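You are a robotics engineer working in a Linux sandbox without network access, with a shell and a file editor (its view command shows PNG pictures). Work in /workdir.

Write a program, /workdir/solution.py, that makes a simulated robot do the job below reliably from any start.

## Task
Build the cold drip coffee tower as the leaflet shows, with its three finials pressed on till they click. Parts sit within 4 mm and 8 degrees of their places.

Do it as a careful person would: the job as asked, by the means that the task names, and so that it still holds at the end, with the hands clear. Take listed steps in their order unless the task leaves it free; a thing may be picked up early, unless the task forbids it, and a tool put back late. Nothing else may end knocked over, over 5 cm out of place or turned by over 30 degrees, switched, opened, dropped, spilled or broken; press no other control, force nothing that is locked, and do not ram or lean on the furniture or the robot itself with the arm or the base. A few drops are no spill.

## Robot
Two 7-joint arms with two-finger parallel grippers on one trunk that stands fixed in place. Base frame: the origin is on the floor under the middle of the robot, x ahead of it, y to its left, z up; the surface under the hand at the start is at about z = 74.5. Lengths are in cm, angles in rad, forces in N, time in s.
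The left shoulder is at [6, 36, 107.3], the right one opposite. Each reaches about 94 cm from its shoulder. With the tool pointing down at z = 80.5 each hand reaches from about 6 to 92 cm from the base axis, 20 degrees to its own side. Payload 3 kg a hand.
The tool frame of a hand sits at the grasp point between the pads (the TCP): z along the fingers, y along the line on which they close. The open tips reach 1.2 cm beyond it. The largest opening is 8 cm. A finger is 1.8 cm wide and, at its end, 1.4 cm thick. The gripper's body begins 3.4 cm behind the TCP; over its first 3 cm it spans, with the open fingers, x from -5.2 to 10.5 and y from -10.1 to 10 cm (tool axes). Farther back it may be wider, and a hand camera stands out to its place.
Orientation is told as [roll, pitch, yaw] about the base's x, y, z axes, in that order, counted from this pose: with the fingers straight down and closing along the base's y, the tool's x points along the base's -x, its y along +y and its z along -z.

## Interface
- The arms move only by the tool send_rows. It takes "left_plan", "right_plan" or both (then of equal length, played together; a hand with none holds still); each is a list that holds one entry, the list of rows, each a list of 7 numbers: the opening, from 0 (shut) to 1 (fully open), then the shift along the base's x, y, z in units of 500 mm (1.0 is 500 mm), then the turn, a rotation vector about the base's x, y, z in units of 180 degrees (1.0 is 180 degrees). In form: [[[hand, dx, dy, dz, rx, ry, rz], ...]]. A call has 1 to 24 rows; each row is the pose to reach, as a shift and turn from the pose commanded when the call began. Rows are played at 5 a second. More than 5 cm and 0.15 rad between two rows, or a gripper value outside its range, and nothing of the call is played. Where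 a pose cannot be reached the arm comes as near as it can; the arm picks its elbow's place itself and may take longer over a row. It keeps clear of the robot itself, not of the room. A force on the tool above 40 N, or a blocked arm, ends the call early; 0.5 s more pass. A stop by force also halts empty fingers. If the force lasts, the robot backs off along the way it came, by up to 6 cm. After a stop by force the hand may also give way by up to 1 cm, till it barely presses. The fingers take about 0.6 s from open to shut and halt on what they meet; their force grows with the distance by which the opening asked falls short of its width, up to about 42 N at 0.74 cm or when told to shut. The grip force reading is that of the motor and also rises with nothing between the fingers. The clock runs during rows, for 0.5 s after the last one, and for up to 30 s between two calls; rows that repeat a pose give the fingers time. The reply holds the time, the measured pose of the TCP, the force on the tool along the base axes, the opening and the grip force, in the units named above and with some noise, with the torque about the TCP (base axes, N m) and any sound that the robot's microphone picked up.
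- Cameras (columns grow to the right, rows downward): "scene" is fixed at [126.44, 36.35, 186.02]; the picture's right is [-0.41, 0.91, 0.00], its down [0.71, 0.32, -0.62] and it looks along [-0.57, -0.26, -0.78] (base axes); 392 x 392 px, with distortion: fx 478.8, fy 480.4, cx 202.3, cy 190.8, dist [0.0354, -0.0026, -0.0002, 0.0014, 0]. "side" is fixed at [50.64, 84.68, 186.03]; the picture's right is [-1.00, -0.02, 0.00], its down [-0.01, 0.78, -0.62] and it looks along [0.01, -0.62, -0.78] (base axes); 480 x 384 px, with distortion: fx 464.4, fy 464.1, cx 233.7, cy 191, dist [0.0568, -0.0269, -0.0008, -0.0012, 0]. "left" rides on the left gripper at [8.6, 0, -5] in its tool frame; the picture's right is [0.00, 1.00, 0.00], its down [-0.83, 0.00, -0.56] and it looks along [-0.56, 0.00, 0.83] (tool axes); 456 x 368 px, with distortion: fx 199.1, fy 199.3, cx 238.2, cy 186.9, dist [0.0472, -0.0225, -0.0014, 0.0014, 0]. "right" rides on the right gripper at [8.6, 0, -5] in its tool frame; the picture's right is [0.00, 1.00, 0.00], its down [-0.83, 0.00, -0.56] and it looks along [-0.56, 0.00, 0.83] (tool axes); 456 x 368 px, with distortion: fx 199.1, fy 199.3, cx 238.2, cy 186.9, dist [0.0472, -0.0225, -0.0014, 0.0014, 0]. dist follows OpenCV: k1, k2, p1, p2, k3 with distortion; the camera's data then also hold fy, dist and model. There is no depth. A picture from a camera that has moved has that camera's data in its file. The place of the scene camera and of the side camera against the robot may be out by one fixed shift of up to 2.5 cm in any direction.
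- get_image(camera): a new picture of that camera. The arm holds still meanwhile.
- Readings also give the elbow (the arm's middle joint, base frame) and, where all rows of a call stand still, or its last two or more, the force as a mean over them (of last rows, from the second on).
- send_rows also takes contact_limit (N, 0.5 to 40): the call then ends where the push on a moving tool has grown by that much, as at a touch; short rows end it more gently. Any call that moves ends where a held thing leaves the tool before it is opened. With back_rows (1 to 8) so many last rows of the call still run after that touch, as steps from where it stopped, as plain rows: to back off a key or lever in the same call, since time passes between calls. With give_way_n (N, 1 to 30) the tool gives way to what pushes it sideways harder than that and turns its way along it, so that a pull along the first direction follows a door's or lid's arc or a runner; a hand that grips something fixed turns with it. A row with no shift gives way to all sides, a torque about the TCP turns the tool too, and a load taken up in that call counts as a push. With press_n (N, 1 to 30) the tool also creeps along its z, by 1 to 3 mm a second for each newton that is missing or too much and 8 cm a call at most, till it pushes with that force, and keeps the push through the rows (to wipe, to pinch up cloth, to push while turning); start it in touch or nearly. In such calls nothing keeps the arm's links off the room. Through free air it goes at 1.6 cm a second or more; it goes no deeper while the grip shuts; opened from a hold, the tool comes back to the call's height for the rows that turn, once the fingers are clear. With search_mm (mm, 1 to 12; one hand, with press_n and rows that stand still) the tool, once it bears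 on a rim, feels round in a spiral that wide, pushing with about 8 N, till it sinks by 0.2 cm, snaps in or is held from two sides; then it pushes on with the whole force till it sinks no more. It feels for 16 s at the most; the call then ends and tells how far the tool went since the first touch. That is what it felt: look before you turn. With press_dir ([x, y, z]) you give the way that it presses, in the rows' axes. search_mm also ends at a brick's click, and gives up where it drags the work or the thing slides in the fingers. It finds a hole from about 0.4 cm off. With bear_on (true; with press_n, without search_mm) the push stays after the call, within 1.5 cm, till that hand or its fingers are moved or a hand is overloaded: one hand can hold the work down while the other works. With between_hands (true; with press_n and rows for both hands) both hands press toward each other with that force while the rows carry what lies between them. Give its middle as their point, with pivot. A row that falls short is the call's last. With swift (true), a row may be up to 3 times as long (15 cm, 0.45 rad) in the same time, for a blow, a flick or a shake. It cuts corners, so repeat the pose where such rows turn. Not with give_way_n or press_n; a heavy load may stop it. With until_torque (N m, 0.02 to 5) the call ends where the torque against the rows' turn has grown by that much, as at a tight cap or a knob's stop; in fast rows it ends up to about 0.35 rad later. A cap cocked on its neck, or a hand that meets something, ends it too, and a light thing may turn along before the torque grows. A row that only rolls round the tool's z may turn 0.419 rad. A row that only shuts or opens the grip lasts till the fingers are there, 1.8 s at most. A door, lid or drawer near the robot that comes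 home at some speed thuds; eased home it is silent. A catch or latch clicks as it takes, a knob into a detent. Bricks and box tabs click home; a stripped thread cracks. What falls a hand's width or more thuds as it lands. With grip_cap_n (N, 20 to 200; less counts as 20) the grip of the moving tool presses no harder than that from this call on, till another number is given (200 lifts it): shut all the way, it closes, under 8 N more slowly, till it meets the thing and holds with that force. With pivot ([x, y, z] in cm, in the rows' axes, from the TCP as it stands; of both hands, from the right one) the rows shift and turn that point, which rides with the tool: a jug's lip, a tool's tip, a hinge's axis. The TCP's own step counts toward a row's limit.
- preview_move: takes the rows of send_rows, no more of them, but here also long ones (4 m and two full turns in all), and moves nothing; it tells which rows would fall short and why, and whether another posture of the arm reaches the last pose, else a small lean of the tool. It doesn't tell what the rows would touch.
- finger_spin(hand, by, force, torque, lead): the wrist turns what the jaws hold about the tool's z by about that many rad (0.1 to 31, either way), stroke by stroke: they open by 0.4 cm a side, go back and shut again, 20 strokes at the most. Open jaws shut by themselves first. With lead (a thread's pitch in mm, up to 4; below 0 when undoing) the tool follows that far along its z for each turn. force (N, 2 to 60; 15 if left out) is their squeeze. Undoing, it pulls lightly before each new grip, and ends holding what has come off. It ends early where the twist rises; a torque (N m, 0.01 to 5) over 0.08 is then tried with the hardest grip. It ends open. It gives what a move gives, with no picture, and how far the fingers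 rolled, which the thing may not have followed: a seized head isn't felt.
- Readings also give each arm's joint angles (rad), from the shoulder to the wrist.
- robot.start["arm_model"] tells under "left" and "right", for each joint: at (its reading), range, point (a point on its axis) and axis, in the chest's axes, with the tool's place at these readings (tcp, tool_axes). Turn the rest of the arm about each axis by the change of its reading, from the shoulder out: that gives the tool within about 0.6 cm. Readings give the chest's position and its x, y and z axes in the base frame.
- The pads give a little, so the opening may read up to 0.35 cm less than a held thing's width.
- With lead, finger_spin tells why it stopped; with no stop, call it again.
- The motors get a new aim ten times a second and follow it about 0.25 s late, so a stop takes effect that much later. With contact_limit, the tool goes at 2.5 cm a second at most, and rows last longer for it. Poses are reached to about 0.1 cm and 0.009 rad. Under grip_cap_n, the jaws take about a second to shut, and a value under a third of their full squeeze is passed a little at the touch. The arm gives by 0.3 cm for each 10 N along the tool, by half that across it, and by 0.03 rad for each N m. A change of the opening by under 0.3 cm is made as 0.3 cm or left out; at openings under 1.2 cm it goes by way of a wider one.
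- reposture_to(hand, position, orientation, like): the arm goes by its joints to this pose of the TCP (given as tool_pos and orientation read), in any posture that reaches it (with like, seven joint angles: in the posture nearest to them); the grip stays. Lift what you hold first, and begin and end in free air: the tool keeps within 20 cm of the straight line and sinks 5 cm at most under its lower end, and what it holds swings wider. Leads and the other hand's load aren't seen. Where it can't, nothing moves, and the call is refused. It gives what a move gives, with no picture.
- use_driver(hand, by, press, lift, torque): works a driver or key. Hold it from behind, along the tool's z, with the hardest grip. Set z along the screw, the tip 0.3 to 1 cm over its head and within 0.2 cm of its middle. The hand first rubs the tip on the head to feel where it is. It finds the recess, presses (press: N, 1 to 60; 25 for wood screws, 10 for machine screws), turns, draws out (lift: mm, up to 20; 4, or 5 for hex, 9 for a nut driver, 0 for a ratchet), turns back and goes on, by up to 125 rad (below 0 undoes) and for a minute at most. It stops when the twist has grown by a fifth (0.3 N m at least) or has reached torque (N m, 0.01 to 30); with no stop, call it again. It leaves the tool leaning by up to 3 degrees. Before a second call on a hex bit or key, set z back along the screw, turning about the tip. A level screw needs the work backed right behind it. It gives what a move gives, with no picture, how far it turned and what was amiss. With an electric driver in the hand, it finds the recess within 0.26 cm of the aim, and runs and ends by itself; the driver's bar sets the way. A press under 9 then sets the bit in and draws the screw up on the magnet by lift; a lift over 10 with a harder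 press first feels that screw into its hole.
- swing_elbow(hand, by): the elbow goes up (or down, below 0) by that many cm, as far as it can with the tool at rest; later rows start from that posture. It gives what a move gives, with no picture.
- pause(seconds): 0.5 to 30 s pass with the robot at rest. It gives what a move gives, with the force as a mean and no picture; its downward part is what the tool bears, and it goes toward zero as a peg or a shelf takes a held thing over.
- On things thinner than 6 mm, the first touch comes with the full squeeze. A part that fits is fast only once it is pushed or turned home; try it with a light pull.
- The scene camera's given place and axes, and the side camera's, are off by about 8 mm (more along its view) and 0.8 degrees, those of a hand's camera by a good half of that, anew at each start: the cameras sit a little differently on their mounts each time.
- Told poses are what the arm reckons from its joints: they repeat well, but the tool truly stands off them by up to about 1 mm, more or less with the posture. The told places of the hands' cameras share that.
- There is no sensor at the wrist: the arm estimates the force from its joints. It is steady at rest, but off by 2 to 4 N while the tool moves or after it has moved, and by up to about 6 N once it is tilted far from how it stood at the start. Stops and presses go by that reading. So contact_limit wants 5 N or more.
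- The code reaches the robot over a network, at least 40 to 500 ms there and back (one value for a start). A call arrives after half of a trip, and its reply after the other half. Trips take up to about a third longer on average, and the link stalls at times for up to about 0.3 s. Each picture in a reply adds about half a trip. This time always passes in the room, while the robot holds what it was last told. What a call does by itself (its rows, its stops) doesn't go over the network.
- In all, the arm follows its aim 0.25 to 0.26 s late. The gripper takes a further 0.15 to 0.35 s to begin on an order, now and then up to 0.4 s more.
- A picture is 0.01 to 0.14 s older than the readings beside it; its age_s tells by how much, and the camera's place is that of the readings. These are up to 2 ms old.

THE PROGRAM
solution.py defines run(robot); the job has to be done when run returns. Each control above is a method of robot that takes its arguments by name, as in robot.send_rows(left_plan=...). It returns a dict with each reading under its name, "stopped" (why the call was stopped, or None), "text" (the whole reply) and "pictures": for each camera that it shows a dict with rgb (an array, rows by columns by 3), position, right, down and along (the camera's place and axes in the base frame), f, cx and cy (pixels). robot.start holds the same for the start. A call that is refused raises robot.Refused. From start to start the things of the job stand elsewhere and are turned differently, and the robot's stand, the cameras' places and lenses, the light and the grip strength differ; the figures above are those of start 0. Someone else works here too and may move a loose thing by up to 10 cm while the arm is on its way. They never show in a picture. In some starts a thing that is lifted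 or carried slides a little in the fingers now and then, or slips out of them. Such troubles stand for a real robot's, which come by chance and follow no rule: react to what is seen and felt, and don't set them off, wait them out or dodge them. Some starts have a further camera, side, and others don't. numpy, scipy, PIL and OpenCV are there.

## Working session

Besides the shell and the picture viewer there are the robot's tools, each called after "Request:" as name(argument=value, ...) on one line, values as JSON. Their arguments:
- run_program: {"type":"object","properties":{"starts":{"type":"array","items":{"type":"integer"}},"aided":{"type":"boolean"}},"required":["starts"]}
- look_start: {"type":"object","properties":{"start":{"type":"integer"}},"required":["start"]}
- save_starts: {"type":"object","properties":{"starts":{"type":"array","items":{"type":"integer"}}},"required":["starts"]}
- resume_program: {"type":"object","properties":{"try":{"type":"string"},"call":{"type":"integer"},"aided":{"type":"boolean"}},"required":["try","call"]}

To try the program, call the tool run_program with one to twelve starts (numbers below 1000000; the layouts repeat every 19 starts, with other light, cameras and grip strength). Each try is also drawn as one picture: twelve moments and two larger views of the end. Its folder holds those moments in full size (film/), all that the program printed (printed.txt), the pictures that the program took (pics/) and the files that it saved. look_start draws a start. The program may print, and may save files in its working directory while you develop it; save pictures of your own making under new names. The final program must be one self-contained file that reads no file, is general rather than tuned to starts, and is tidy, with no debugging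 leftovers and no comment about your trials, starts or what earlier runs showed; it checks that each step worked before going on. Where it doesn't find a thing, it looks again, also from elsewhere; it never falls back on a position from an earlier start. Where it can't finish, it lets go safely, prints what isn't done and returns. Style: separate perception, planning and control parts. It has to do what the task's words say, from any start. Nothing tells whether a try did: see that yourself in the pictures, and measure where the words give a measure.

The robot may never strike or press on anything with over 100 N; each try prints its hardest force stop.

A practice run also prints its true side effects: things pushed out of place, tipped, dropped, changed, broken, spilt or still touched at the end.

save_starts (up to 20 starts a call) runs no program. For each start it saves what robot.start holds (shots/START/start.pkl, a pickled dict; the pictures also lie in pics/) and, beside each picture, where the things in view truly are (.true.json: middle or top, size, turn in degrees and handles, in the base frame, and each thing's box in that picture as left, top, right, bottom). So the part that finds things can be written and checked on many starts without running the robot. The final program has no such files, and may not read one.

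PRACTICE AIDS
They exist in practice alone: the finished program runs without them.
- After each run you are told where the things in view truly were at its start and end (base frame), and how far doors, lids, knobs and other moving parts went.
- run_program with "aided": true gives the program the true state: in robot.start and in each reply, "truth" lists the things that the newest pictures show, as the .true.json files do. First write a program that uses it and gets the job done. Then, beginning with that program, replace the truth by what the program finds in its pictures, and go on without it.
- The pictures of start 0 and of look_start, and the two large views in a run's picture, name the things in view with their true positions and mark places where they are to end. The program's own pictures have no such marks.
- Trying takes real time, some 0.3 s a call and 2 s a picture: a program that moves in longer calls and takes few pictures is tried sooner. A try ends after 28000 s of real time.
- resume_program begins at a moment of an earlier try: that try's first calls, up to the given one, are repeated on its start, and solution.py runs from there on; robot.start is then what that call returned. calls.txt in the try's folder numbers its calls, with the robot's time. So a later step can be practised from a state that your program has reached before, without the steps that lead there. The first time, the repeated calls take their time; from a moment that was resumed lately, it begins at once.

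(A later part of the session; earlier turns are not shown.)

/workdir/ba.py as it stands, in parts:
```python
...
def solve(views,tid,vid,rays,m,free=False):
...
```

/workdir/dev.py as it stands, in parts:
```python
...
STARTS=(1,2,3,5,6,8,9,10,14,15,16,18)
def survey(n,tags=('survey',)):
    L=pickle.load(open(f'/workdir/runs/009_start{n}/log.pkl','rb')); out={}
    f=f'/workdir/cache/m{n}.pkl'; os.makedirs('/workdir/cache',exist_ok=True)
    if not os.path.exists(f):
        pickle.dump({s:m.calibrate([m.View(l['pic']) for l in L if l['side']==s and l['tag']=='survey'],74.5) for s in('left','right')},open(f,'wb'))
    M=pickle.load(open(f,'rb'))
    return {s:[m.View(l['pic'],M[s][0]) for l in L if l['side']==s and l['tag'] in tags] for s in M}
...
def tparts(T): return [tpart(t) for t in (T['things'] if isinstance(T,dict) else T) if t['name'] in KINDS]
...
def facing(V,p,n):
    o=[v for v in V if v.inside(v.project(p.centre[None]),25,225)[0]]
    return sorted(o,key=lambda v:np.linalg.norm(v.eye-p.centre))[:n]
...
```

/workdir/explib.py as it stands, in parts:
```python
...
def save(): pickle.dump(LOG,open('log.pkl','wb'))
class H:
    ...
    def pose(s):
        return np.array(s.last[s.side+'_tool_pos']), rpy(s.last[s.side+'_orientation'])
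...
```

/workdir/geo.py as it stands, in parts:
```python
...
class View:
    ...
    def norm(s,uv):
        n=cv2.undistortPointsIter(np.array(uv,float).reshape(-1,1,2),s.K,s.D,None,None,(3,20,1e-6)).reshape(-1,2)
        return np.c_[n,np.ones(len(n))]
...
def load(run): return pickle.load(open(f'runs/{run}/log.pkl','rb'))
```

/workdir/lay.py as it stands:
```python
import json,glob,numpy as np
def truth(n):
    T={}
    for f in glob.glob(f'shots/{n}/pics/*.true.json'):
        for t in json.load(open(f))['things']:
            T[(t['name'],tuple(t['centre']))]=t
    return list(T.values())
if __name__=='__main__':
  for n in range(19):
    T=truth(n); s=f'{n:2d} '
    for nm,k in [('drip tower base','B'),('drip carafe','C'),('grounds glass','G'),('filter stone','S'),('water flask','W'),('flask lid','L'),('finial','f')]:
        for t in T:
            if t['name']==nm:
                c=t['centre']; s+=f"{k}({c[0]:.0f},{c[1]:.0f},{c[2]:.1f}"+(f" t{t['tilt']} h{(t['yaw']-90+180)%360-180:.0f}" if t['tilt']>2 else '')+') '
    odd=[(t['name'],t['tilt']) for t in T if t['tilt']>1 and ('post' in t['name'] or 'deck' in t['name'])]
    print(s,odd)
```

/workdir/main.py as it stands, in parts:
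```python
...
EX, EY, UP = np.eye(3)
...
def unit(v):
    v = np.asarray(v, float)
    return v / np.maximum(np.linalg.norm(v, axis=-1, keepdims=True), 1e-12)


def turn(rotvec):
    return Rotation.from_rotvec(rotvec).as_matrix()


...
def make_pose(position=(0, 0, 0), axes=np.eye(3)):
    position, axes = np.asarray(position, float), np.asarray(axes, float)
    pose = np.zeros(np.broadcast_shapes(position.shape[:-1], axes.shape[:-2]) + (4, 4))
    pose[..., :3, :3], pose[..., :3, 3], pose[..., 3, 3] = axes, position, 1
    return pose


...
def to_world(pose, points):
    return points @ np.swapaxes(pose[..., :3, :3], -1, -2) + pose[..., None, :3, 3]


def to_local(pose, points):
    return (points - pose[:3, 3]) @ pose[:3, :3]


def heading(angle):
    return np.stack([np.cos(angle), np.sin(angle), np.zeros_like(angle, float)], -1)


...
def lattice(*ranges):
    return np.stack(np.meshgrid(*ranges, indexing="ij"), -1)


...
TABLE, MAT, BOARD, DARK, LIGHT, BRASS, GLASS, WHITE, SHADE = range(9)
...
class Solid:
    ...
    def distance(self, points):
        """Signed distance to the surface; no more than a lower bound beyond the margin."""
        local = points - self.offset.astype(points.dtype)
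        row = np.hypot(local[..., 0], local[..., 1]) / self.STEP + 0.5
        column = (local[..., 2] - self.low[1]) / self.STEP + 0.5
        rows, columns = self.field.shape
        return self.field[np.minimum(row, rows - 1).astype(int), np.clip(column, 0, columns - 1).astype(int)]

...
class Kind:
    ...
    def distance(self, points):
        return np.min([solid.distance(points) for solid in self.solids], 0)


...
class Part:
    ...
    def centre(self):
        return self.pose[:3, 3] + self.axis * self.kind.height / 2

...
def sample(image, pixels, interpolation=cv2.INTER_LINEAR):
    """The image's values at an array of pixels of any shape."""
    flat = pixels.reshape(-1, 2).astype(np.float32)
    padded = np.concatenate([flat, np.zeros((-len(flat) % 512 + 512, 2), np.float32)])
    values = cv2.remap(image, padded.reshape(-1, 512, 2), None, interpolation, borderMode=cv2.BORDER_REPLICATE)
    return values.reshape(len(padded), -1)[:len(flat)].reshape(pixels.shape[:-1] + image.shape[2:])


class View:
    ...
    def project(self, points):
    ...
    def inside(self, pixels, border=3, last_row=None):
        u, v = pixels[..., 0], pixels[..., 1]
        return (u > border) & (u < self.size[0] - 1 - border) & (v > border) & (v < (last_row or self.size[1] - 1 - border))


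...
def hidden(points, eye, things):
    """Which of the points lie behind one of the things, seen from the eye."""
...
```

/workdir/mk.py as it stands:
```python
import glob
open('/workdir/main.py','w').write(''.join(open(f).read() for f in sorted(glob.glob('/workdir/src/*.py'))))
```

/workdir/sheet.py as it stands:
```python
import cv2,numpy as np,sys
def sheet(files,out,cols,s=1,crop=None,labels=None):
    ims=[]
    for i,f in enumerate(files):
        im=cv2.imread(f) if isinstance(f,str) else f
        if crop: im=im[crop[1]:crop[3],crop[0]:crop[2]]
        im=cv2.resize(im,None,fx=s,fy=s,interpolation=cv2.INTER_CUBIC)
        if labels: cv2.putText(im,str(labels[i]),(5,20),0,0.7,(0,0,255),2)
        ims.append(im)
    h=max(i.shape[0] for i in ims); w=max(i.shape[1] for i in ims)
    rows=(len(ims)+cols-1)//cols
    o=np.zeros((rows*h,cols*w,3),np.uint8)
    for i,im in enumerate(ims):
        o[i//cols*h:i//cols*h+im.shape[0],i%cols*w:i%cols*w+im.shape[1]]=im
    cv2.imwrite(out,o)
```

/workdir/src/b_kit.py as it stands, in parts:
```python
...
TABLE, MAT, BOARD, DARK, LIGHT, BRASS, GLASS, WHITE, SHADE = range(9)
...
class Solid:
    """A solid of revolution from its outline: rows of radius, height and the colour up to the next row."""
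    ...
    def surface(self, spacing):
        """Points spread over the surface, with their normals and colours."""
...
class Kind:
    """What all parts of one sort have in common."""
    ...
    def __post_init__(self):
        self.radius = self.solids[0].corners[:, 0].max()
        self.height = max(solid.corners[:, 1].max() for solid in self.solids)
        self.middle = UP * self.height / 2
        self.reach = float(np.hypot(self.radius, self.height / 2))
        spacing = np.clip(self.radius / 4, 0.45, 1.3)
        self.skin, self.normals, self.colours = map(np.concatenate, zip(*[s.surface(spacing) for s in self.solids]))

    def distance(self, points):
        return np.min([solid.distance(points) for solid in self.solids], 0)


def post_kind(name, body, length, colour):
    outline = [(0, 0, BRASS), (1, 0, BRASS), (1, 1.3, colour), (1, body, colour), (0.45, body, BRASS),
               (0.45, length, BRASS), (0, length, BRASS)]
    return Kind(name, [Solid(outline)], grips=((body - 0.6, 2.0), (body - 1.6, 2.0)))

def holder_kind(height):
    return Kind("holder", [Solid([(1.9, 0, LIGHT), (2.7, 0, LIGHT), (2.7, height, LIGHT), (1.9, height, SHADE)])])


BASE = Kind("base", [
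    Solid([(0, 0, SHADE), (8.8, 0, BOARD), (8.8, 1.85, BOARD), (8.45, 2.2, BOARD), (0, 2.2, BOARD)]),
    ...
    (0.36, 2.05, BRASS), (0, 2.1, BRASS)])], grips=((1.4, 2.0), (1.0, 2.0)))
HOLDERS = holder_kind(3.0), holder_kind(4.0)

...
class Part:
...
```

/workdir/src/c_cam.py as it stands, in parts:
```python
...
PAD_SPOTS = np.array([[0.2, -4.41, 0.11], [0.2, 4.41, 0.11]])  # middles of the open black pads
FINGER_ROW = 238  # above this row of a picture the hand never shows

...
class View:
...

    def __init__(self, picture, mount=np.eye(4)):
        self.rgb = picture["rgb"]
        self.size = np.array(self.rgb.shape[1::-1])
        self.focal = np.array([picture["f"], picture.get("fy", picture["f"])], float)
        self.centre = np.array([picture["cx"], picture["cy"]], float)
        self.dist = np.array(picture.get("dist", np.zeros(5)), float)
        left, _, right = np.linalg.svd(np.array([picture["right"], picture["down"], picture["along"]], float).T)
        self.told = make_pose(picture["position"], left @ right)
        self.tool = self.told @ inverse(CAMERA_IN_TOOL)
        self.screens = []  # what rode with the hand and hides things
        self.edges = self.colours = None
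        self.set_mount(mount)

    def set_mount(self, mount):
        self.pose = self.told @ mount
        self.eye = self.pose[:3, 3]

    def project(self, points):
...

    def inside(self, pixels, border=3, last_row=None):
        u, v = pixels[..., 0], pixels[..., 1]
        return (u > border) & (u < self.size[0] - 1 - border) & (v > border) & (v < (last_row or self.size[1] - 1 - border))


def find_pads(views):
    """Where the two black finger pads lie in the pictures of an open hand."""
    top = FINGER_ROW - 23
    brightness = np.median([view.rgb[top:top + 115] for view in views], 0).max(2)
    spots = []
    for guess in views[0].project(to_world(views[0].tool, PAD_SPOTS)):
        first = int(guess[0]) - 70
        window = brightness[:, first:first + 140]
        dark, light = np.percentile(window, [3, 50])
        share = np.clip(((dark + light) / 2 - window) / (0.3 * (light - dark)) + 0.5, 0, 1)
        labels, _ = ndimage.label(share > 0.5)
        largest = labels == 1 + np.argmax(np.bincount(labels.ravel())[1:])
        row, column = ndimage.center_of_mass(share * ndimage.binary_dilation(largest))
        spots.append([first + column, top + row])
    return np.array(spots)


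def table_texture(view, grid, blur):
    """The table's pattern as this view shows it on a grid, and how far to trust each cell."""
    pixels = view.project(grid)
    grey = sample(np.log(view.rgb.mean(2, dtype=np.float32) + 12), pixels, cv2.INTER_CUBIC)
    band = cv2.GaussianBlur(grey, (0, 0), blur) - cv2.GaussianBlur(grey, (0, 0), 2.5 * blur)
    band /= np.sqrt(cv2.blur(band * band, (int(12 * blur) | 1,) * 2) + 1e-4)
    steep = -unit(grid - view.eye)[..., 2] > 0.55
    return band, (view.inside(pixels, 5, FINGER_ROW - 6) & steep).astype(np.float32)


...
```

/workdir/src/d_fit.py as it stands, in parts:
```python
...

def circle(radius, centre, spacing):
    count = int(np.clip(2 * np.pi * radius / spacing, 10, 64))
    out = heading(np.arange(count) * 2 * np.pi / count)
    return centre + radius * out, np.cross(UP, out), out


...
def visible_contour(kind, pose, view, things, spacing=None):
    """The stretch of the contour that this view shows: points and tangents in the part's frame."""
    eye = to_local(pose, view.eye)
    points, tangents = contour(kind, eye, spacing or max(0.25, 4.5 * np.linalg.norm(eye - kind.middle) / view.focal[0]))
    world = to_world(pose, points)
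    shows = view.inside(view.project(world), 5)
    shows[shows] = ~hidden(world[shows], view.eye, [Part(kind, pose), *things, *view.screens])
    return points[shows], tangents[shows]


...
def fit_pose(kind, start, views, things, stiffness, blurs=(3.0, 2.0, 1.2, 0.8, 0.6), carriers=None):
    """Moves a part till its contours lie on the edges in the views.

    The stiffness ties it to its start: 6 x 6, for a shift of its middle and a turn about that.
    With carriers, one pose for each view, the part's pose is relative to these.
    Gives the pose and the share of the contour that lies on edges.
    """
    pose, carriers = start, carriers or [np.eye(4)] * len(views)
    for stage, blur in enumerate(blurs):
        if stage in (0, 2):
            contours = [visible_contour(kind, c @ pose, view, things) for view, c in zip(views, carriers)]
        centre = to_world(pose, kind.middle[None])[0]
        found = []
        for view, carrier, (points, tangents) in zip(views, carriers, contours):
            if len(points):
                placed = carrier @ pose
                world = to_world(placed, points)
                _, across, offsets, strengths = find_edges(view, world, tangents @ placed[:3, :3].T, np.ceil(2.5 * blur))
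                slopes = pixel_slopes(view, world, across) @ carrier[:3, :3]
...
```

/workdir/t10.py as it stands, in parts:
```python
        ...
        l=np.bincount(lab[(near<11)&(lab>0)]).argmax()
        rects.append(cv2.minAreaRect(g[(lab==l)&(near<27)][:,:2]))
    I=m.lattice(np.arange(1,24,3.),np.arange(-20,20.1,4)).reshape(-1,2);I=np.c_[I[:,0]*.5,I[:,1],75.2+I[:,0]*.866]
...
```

View /workdir/v/a.png

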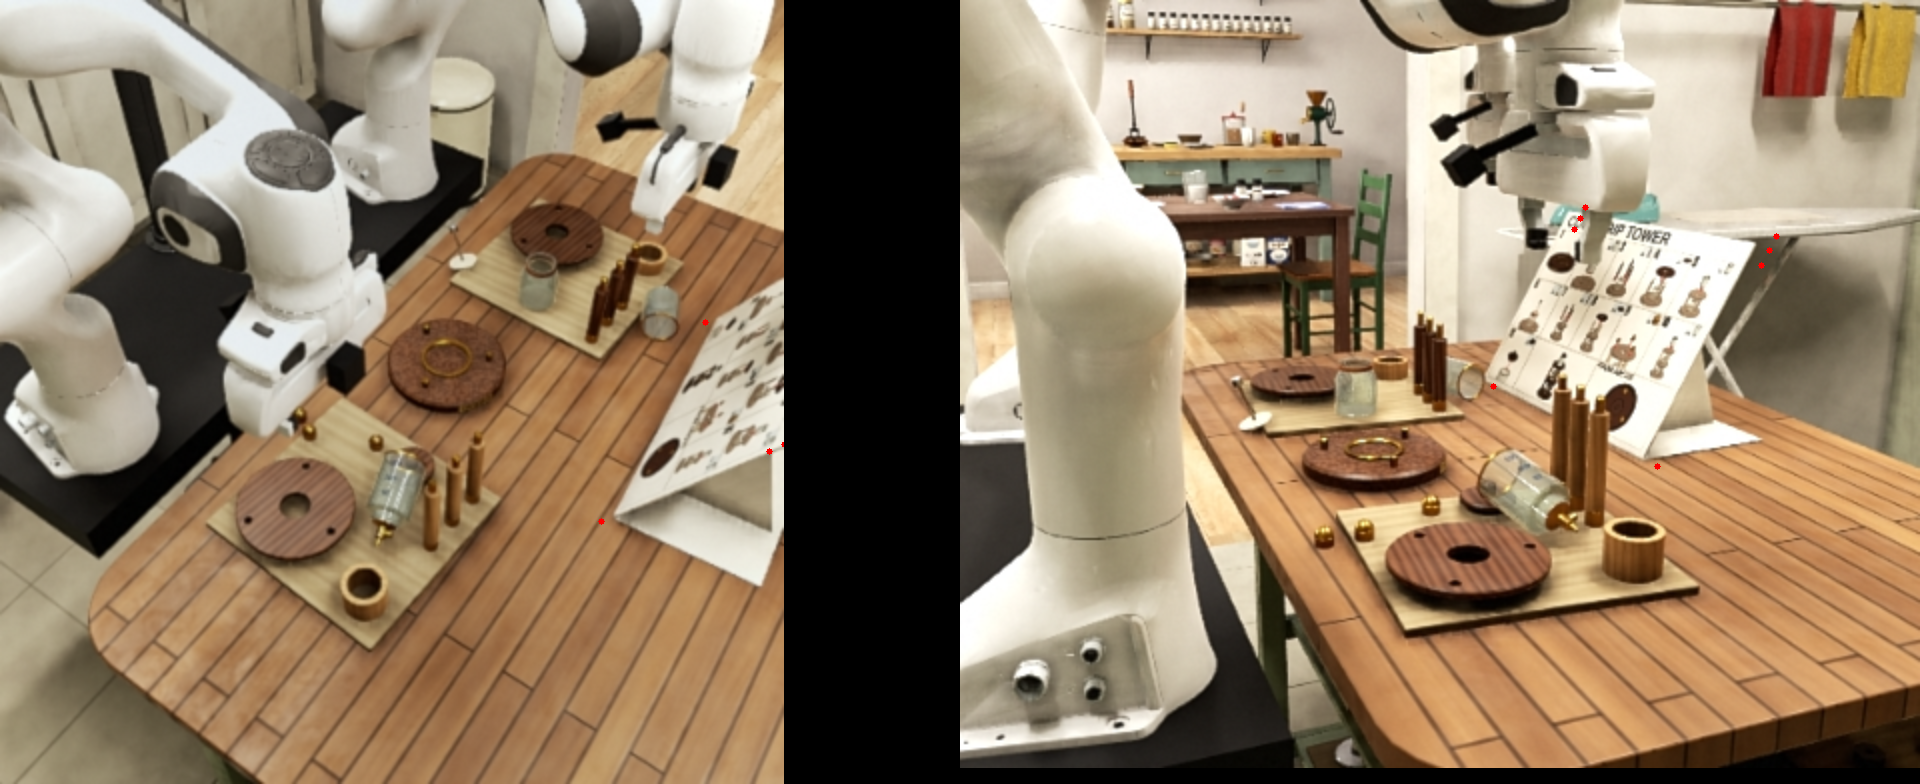

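```bash
cd /workdir && sed -i 's/cv2.minAreaRect(g\[(lab==l)&(near<27)\]\[:,:2\])/cv2.minAreaRect(g[(lab==l)\&(near<27)][:,:2].copy())/' t10.py && python t10.py
```

```text
1 [(array([58.5, 32.2]), array([29. , 27.5]), 90), (array([ 57.1, -24.3]), array([27.8, 26.8]), 5)] [83.3  -0.38 -0.11] [0.48]
2 [(array([63.2, 29.6]), array([27. , 27.9]), 88), (array([ 60.6, -27.1]), array([21.8, 32.8]), 39)] [83.   10.12  0.3 ] [0.37]
3 [(array([56.9, 29.1]), array([26.8, 27.2]), 90), (array([ 55.8, -27. ]), array([19.8, 32.8]), 47)] [84.  4.  0.] [0.47]
5 [(array([51.9, 38.9]), array([26.8, 27.8]), 90), (array([ 52.3, -20.1]), array([28.6, 27.8]), 87)] [76.25 22.38 -0.27] [0.6]
6 [(array([54.9, 39.3]), array([26.7, 27.5]), 88), (array([ 57., -19.]), array([27.5, 26.5]), 0)] [83.55  4.3  -0.01] [0.28]
8 [(array([41.6, 32.5]), array([27.7, 26.8]), 3), (array([ 40.3, -23.8]), array([26.9, 27.8]), 88)] [67.7   3.45  0.27] [0.58]
9 [(array([44.2, 29.3]), array([26.9, 27.9]), 87), (array([ 37. , -20.1]), array([13.6, 14.3]), 87)] [70.   12.45  0.06] [0.71]
10 [(array([47.5, 29.7]), array([26.8, 27.6]), 88), (array([ 47.8, -25.3]), array([18.2, 30.8]), 67)] [74.   -2.62  0.37] [0.47]
14 [(array([50.9, 35.1]), array([26.9, 28. ]), 84), (array([ 47. , -23.9]), array([26.8, 27.5]), 90)] [71.    2.12 -0.11] [0.73]
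15 [(array([54.3, 37.9]), array([26.8, 27.8]), 85), (array([ 51.9, -19. ]), array([27.7, 26.5]), 0)] [76.75  9.5  -0.14] [0.66]
16 [(array([58.9, 36.9]), array([28.7, 22.5]), 2), (array([ 60.6, -16.8]), array([21.9, 32.7]), 45)] [90.    6.5   0.17] [0.35]
18 [(array([51.2, 43.4]), array([32. , 29.2]), 0), (array([ 53.4, -14.4]), array([26.9, 27.9]), 84)] [75.75  7.62 -0.21] [0.43]
```

```bash
cd /workdir && cat > t11.py <<'E'
from dev import *
import collections
rng=np.random.default_rng(0)
def feats(rgb):
    l=np.log(cv2.GaussianBlur(rgb.astype('f'),(0,0),0.6)+10); return np.stack([l.mean(-1),l[...,0]-l[...,1],l[...,1]-l[...,2]],-1)
rough=pickle.load(open('cache/rough.pkl','rb'))
X=[];vi=0
def collect(V,T,P,n=None):
    global vi
    b=[p for p in P if p.kind is m.BASE][0].centre;decks=[p for p in P if p.kind is m.DECK]
    G=np.c_[rng.uniform(b[0]-12,b[0]+19,900),rng.uniform(-70,70,900),np.full(900,74.5)]
    keep=np.ones(len(G),bool)
    for d in decks:
        s=np.sign(d.centre[1]-b[1]);keep&=np.abs(G[:,:2]-d.centre[:2]-[4.5,-4.5*s]).max(1)>16.5
    keep&=(G[:,1]<b[1]+47)&(G[:,1]>b[1]-46)
    G=G[keep];G=np.r_[G,b*[1,1,0]+np.c_[rng.uniform(9,20,150),rng.uniform(-9,9,150),np.full(150,74.5)]]
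    for v in V:
        F=feats(v.rgb);vi+=1
        def add(c,W,things):
            uv=v.project(W);ok=v.inside(uv,3,236);W=W[ok];uv=uv[ok]
            if len(W): 
                ok=~m.hidden(W,v.eye,things);f=m.sample(F,uv[ok]);X.append(np.c_[f,np.full(len(f),c),np.full(len(f),vi)])
        for p,t in zip(P,T):
            if 2<t['tilt']<87: continue
            k=p.kind;W=m.to_world(p.pose,k.skin);N=k.normals@p.pose[:3,:3].T;c=(m.unit(v.eye-W)*N).sum(1)
            if t['tilt']>2 and k is not m.FINIAL:
                add(m.GLASS,p.centre+rng.uniform(-1,1,(25,3)),[q for q in P if q is not p]);continue
            for col in set(k.colours):
                if (col==m.BRASS and k not in (m.FINIAL,m.BASE)) or (k is m.CARAFE and col!=m.GLASS) or (k is m.STONE and col!=m.WHITE) or col==m.SHADE or (k is m.GROUNDS_GLASS and col!=m.GLASS): continue
                s=(k.colours==col)&(c>0.5)
                if col==m.BOARD: s&=(k.normals[:,2]>.9)&(k.distance(k.skin+.5*m.UP)>.45)&(np.hypot(*k.skin[:,:2].T)<k.radius-.5)
                if col==m.GLASS: s&=k.skin[:,2]<k.height*.7
                s&=rng.random(len(s))<(12 if (k is m.BASE and col==m.BRASS) else 40)/max(1,s.sum())
                if s.any(): add(col,W[s],P)
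        if v.eye[0]<b[0]+22: add(m.TABLE,G[rng.random(len(G))<.5],P)
        for d in decks:
            s=np.sign(d.centre[1]-b[1]); a=m.heading(rng.uniform(-1.,1.,60)-s*np.pi/4)
            add(m.MAT,d.centre*[1,1,0]+a*rng.uniform(8.5,12,(60,1))*[1,1,1]+[0,0,75.5],P)
            add(m.MAT,d.centre*[1,1,0]+np.c_[rng.uniform(-5,15,40),-s*rng.uniform(9,16,40),np.full(40,75.5)],P)
        if n in(5,8,9,14,15,1,3,10):
            h=rough[n][1];I=np.c_[rng.uniform(2,26,80),rng.uniform(-15,15,80)];I=np.c_[I[:,0]*.5,I[:,1],75.2+I[:,0]*.866]
            Tl=m.make_pose([*h[:2],0],m.turn(m.UP*h[2]));W=m.to_world(Tl,I)
            if (v.eye-W[0])@Tl[:3,:3]@[-.866,0,.5]>5:
                add(m.WHITE,W,P);x=X[-1]
                if len(x) and x[0,3]==m.WHITE: X[-1]=x[x[:,0]>np.percentile(x[:,0],60)-.15]
for n in STARTS:
    S=survey(n,('survey','cal'));T=truth(n);collect(S['left']+S['right'],T,tparts(T),n)
X=np.concatenate(X);np.save('cache/colX.npy',X);print(np.bincount(X[:,3].astype(int)))
E
python t11.py; cat > t12.py <<'E'
import numpy as np,pickle,sys
np.set_printoptions(precision=2,suppress=True,linewidth=170)
X=np.load('cache/colX.npy');F=X[:,:3];C=X[:,3].astype(int);I=X[:,4].astype(int);rng=np.random.default_rng(0)
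NC=[4,2,3,2,2,4,3,2];off=np.zeros((I.max()+1,3))
def logp(f,g):
    w,mu,S=g;d=f[:,None]-mu;P=np.linalg.inv(S)
    return np.log(w)-.5*np.einsum('nki,kij,nkj->nk',d,P,d)-.5*np.linalg.slogdet(S)[1]
G={}
for it in range(14):
    A=np.tile(np.diag([1/.3**2,1/.1**2,1/.1**2]),(len(off),1,1));b=np.zeros((len(off),3))
    for c,k in enumerate(NC):
        s=np.flatnonzero(C==c);f=F[s]-off[I[s]]
        if c not in G:
            o=np.argsort(f[:,0]);ch=np.array_split(o,k);G[c]=(np.full(k,1/k),np.array([f[x].mean(0) for x in ch]),np.array([np.cov(f[x].T) for x in ch]))
        for _ in range(4):
            p=np.exp(logp(f,G[c]));r=p/(p.sum(1,keepdims=True)+0.6);N=r.sum(0);mu=r.T@f/N[:,None];d=f[:,None]-mu
            G[c]=(N/N.sum(),mu,np.einsum('nk,nki,nkj->kij',r,d,d)/N[:,None,None]+np.diag([.03,.008,.008])**2)
        P=np.linalg.inv(G[c][2]);np.add.at(A,I[s],np.einsum('nk,kij->nij',r,P)*.2);np.add.at(b,I[s],np.einsum('nk,kij,nkj->ni',r,P,F[s][:,None]-G[c][1])*.2)
    off=np.linalg.solve(A,b[...,None])[...,0];off-=off.mean(0)
print(off.std(0),abs(off).max(0))
P=np.stack([np.exp(logp(F-off[I],G[c])).sum(1) for c in range(8)],1)*[4,2,1,1,.7,.7,1,1];P/=P.sum(1,keepdims=True)+.3
print(np.array([P[C==c].mean(0) for c in range(8)]))
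names='TABLE MAT BOARD DARK LIGHT BRASS GLASS WHITE'.split();pri=[4,2,1,1,.7,.7,1,1];s=''
for c in G:
    for w,mu,S in zip(*G[c]):
        sd=np.sqrt(np.diag(S));R=S/np.outer(sd,sd)
        s+=f'    ({names[c]}, {w*pri[c]:.2f}, {mu[0]:.2f}, {mu[1]:.3f}, {mu[2]:.3f}, {sd[0]:.3f}, {sd[1]:.3f}, {sd[2]:.3f}, {R[0,1]:.2f}, {R[0,2]:.2f}, {R[1,2]:.2f}),\n'
print(s);open('cache/tones.txt','w').write(s)
E
python t12.py
```

```text
[26705 23494 20380  7176  9149 10720  6281  5185]
[0.08 0.02 0.03] [0.24 0.06 0.08]
[[0.97 0.   0.01 0.01 0.01 0.   0.   0.  ]
 [0.01 0.96 0.   0.   0.   0.01 0.01 0.01]
 [0.05 0.   0.92 0.02 0.   0.   0.   0.  ]
 [0.03 0.   0.05 0.85 0.01 0.05 0.   0.  ]
 [0.04 0.   0.   0.05 0.83 0.08 0.   0.  ]
 [0.02 0.02 0.   0.07 0.03 0.78 0.02 0.04]
 [0.   0.02 0.   0.   0.   0.02 0.92 0.03]
 [0.   0.02 0.   0.   0.   0.01 0.03 0.94]]
    (TABLE, 0.10, 4.46, 0.368, 0.355, 0.212, 0.071, 0.075, -0.69, -0.61, 0.91),
    (TABLE, 0.31, 4.67, 0.363, 0.392, 0.134, 0.042, 0.064, -0.57, -0.27, 0.75),
    (TABLE, 0.68, 4.80, 0.329, 0.344, 0.099, 0.040, 0.049, -0.49, -0.28, 0.80),
    (TABLE, 2.91, 5.00, 0.291, 0.353, 0.096, 0.044, 0.057, -0.83, -0.53, 0.80),
    (MAT, 0.14, 4.87, 0.216, 0.342, 0.190, 0.055, 0.056, -0.75, -0.73, 0.76),
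    (MAT, 1.86, 5.16, 0.149, 0.307, 0.093, 0.025, 0.031, -0.85, -0.81, 0.80),
    (BOARD, 0.16, 4.33, 0.501, 0.428, 0.163, 0.044, 0.060, -0.43, -0.16, 0.74),
    (BOARD, 0.35, 4.51, 0.438, 0.353, 0.131, 0.059, 0.065, -0.52, -0.41, 0.91),
    (BOARD, 0.49, 4.81, 0.308, 0.232, 0.159, 0.070, 0.053, -0.87, -0.76, 0.93),
    (DARK, 0.70, 3.32, 0.712, 0.661, 0.186, 0.072, 0.132, -0.70, 0.48, -0.30),
    (DARK, 0.30, 3.98, 0.507, 0.615, 0.360, 0.115, 0.264, -0.90, -0.60, 0.65),
    (LIGHT, 0.49, 4.28, 0.478, 0.722, 0.207, 0.039, 0.084, -0.80, -0.84, 0.80),
    (LIGHT, 0.21, 4.74, 0.365, 0.551, 0.235, 0.084, 0.110, -0.95, -0.91, 0.94),
    (BRASS, 0.15, 3.88, 0.573, 1.366, 0.182, 0.080, 0.146, -0.81, 0.01, -0.08),
    (BRASS, 0.15, 4.26, 0.436, 0.863, 0.320, 0.095, 0.261, -0.87, -0.58, 0.47),
    (BRASS, 0.27, 4.65, 0.316, 0.813, 0.268, 0.085, 0.224, -0.92, -0.67, 0.74),
    (BRASS, 0.13, 5.24, 0.111, 0.459, 0.171, 0.067, 0.236, -0.88, -0.81, 0.76),
    (GLASS, 0.08, 4.84, 0.154, 0.399, 0.259, 0.062, 0.126, -0.72, 0.60, -0.37),
    (GLASS, 0.50, 4.89, 0.089, 0.239, 0.100, 0.032, 0.038, -0.23, 0.15, 0.66),
    (GLASS, 0.43, 5.04, 0.061, 0.181, 0.155, 0.025, 0.059, -0.70, -0.88, 0.78),
    (WHITE, 0.17, 5.24, 0.095, 0.184, 0.180, 0.041, 0.072, -0.88, -0.84, 0.91),
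    (WHITE, 0.83, 5.46, 0.040, 0.101, 0.057, 0.024, 0.030, -0.24, -0.13, 0.33),
```

```bash
cd /workdir && python - <<'E'
import re
s=open('src/b_kit.py').read()
s=s.replace('''def holder_kind(height):
    return Kind("holder", [Solid([(1.9, 0, LIGHT), (2.7, 0, LIGHT), (2.7, height, LIGHT), (1.9, height, SHADE)])])


''','')
s=s.replace("HOLDERS = holder_kind(3.0), holder_kind(4.0)",'HOLDER = Kind("holder", [Solid([(1.9, 0, LIGHT), (2.7, 0, LIGHT), (2.7, 3.5, LIGHT), (1.9, 3.5, SHADE)])])')
s=s.replace('''        self.skin, self.normals, self.colours = map(np.concatenate, zip(*[s.surface(spacing) for s in self.solids]))
''','''        self.skin, self.normals, self.colours = map(np.concatenate, zip(*[s.surface(spacing) for s in self.solids]))
        self.colour = int(np.bincount(self.colours)[:SHADE].argmax())

    def rest_height(self, axes):
        """How high the middle is when the part lies on a flat top with its axis along these directions."""
        radius, height = (self.solids[0].corners - [0, self.height / 2]).T
        rise = axes[..., 2:]
        return (radius * np.sqrt(np.maximum(1 - rise ** 2, 0)) - height * rise).max(-1)
''')
s+='''class Prism:
    """A convex section in the local x-z plane, drawn out along y to both sides."""

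    def __init__(self, pose, section, half_width):
        self.pose, self.half_width = pose, half_width
        self.section = np.array(section, np.float32)
        self.normals = unit((np.roll(self.section, -1, 0) - self.section)[:, ::-1] * [1, -1]).astype(np.float32)
        middle = (self.section.min(0) + self.section.max(0)) / 2
        self.centre = to_world(pose, np.array([[middle[0], 0, middle[1]]]))[0]
        self.reach = np.hypot(np.linalg.norm(self.section - middle, axis=1).max(), half_width)

    def distance(self, points):
        local = to_local(self.pose.astype(points.dtype), points)
        faces = (local[..., ::2] @ self.normals.T - (self.section * self.normals).sum(1)).max(-1)
        return np.maximum(faces, np.abs(local[..., 1]) - self.half_width)


MAT_HEIGHT = 1.0
LEAFLET_SECTION = [(-0.3, 0), (19.3, 0), (19.3, 1), (16.5, 27.2), (14.7, 27.2), (-0.3, 1)]
LEAFLET_HALF_WIDTH = 21.0


@dataclass
class Bench:
    """What is known of the table and of all that stands on it."""
    height: float
    outline: np.ndarray = None
    mats: list = field(default_factory=list)
    fixtures: list = field(default_factory=list)
    parts: list = field(default_factory=list)

    def things(self, *without):
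        return [thing for thing in self.fixtures + self.parts if not any(thing is other for other in without)]

    def floor(self, points):
        """The height of the table or the mat under these points."""
        level = points * [1, 1, 0] + UP * (self.height + MAT_HEIGHT / 2)
        return self.height + MAT_HEIGHT * np.any([np.zeros(level.shape[:-1], bool)] + [mat.distance(level) < 0 for mat in self.mats], 0)

    def inset(self, points):
        """How far within the table's edge these points lie."""
        inward = unit((np.roll(self.outline, -1, 0) - self.outline)[:, ::-1] * [-1, 1])
        return (points[..., :2] @ inward.T - (self.outline * inward).sum(1)).min(-1)


'''
open('src/b_kit.py','w').write(s)
s=open('src/c_cam.py').read()
s=s.replace("def __init__(self, picture, mount=np.eye(4)):","def __init__(self, picture, mount=np.eye(4), gap=8.0, load=None):")
s=s.replace("""        self.screens = []  # what rode with the hand and hides things
""","""        self.gap, self.load = gap, load  # the hand's opening, and the part in it with its pose in the tool
""")
s=s.replace("self.edges = self.colours = None","self.edges = self.colours = self.clear = None")
s=s.replace("""        self.eye = self.pose[:3, 3]
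""","""        self.eye, self.clear = self.pose[:3, 3], None
""")
old=s[s.index("    def inside(self"):s.index("def find_pads")]
s=s.replace(old,'''    def shows(self, pixels):
        """Which pixels lie within the picture and beside the hand."""
        if self.clear is None:
            clear = np.zeros(self.rgb.shape[:2], np.uint8)
            clear[4:-4, 4:-4] = 1
            for side, (depths, widths) in itertools.product((-1, 1), FINGER_BLOCKS):
                corners = [(x, side * (self.gap / 2 + y), z) for x in (-1.2, 1.2) for z, ys in zip(depths, widths) for y in ys]
                hull = cv2.convexHull(self.project(to_world(self.tool, np.array(corners))).round().astype(np.int32))
                cv2.fillConvexPoly(clear, hull, 0)
            clear[-14:] = 0
            self.clear = clear
        return sample(self.clear, pixels, cv2.INTER_NEAREST) > 0


''')
s=s.replace("FINGER_ROW = 238  # above this row of a picture the hand never shows","FINGER_BLOCKS = [((1.35, -0.7), ((-0.15, 1.55), (-0.15, 1.85))), ((-0.7, -4.5), ((-0.1, 1.85), (0.8, 3.4)))]")
s=s.replace("    top = FINGER_ROW - 23\n","    top = int(views[0].project(to_world(views[0].tool, PAD_SPOTS))[0, 1]) - 66\n")
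s=s.replace("(view.inside(pixels, 5, FINGER_ROW - 6) & steep)","(view.shows(pixels) & steep)")
open('src/c_cam.py','w').write(s)
s=open('src/d_fit.py').read()
s=s.replace("shows = view.inside(view.project(world), 5)","shows = view.shows(view.project(world))")
s=s.replace("[Part(kind, pose), *things, *view.screens]","[Part(kind, pose), *things]")
s=s.replace('''    pose, carriers = start, carriers or [np.eye(4)] * len(views)
''','''    screens = [things + ([] if carriers else load_of(view)) for view in views]
    pose, carriers = start, carriers or [np.eye(4)] * len(views)
''')
s=s.replace("visible_contour(kind, c @ pose, view, things) for view, c in zip(views, carriers)]","visible_contour(kind, c @ pose, view, s) for view, c, s in zip(views, carriers, screens)]")
s=s.replace('''def circle(''','''def load_of(view):
    return [Part(view.load.kind, view.tool @ view.load.pose)] if view.load else []


def circle(''')
open('src/d_fit.py','w').write(s)
open('src/e_col.py','w').write('''# ---- Colours -------------------------------------------------------------------------

# Each material is a few bell curves over brightness, red against green and green against
# blue (all logarithmic): material, weight, three means, three spreads, three correlations.
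TONES = np.array([
'''+open('cache/tones.txt').read()+'''])
TONE_COVARIANCES = np.array([np.outer(t[5:8], t[5:8]) * [[1, t[8], t[9]], [t[8], 1, t[10]], [t[9], t[10], 1]] for t in TONES])
CAST_SPREAD = np.diag([0.12, 0.03, 0.04]) ** 2  # how exposure and white balance vary between pictures


def tone_shares(tones, slack):
    """How far each bell curve, widened by the slack, accounts for each pixel's tone."""
    covariances = TONE_COVARIANCES + slack
    precisions = np.linalg.inv(covariances)
    means = TONES[:, 2:5] - TONES[:, 2:5].mean(0)
    tones = (tones - TONES[:, 2:5].mean(0)).astype(np.float32)
    pulls = np.einsum("kij,kj->ki", precisions, means)
    levels = np.log(TONES[:, 1]) - 0.5 * np.linalg.slogdet(covariances)[1] - 0.5 * (pulls * means).sum(1)
    terms = np.c_[(tones[:, :, None] * tones[:, None]).reshape(-1, 9), tones]
    exponents = terms @ np.c_[-0.5 * precisions.reshape(-1, 9), pulls].T.astype(np.float32) + levels.astype(np.float32)
    densities = np.exp(np.maximum(exponents, -30))
    return densities / (densities.sum(1, keepdims=True) + 0.3), precisions


def colour_image(view, table_z):
    """For each pixel, the likelihood (0 to 255) of each material."""
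    if view.colours is None:
        red, green, blue = np.moveaxis(np.log(cv2.GaussianBlur(view.rgb.astype(np.float32), (0, 0), 0.6) + 10), -1, 0)
        tones = np.dstack([(red + green + blue) / 3, red - green, green - blue])
        pixels = lattice(np.arange(4, view.size[0], 6), np.arange(4, view.size[1], 6)).reshape(-1, 2)
        rays = view.rays(pixels)
        hits = view.eye + rays * (table_z - view.eye[2]) / np.minimum(rays[:, 2:], -0.01)
        chosen = view.shows(pixels) & (hits[:, 0] > 22) & (hits[:, 0] < 105) & (np.abs(hits[:, 1]) < 65)
        few, cast = tones[pixels[chosen, 1], pixels[chosen, 0]], np.zeros(3)
        trusted = np.isin(TONES[:, 0], (TABLE, MAT, BOARD))
        for slack in (1, 0.5, 0.25, 0.1, 0.05, 0, 0, 0):
            shares, precisions = tone_shares(few - cast, slack * CAST_SPREAD)
            shares = shares * np.where(trusted, 0.02, 0.002)
            cast = np.linalg.solve(np.einsum("k,kij->ij", shares.sum(0), precisions) + np.linalg.inv(CAST_SPREAD),
                                   np.einsum("kij,kj->i", precisions, shares.T @ few - shares.sum(0)[:, None] * TONES[:, 2:5]))
        shares, _ = tone_shares(tones.reshape(-1, 3) - cast, 0.02 * CAST_SPREAD)
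        materials = shares @ (255 * (TONES[:, :1] == np.arange(SHADE))).astype(np.float32)
        view.colours = materials.astype(np.uint8).reshape(*tones.shape[:2], SHADE)
    return view.colours


def colours_at(points, views, table_z):
    """The likelihood (0 to 1) of each material at points in space, as a mean over the views that show them."""
    points = points.astype(np.float32)
    total, count = np.zeros(points.shape[:-1] + (SHADE,), np.float32), np.zeros(points.shape[:-1], np.float32)
    for view in views:
        pixels = view.project(points)
        shows = view.shows(pixels)
        nearness = np.minimum(30 / np.linalg.norm(points[shows] - view.eye.astype(np.float32), axis=-1), 1.3) ** 2
        total[shows] += sample(colour_image(view, table_z), pixels[shows]) * nearness[:, None]
        count[shows] += nearness
    return total / (255 * (count[..., None] + 0.15))


''')
s=open('dev.py').read()
s=s.replace("v.inside(v.project(p.centre[None]),25,225)[0]","v.shows(v.project(p.centre[None]))[0]")
s+='''
PAL=np.array([[60,90,130],[120,200,200],[160,0,160],[255,0,0],[0,128,255],[0,255,255],[255,255,0],[255,255,255]],'f')
def paint(c): return np.clip(c.astype('f')@PAL/(255 if c.dtype==np.uint8 else 1),0,255).astype('u1')
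'''
open('dev.py','w').write(s)
E
python mk.py; cat > t13.py <<'E'
from dev import *
import time
ims=[]
for n,s,i in((8,'left',1),(8,'right',13),(3,'left',0),(16,'right',7),(1,'left',6),(5,'right',0),(2,'right',0),(6,'left',3)):
    v=survey(n,('survey','cal'))[s][i];t=time.time();c=m.colour_image(v,74.5);print(time.time()-t,end=' ');v.shows(np.zeros((1,2)))
    a=v.rgb[...,::-1].copy();cv2.drawContours(a,cv2.findContours(v.clear,1,1)[0],-1,(0,0,255))
    ims+=[a,paint(c)]
sheet(ims,'v/a.png',4,1.05)
E
python t13.py
```

```text
0.08733654022216797 0.04683947563171387 0.03931927680969238 0.037067413330078125 0.03260350227355957 0.03533673286437988 0.03423619270324707 0.03526735305786133 
```

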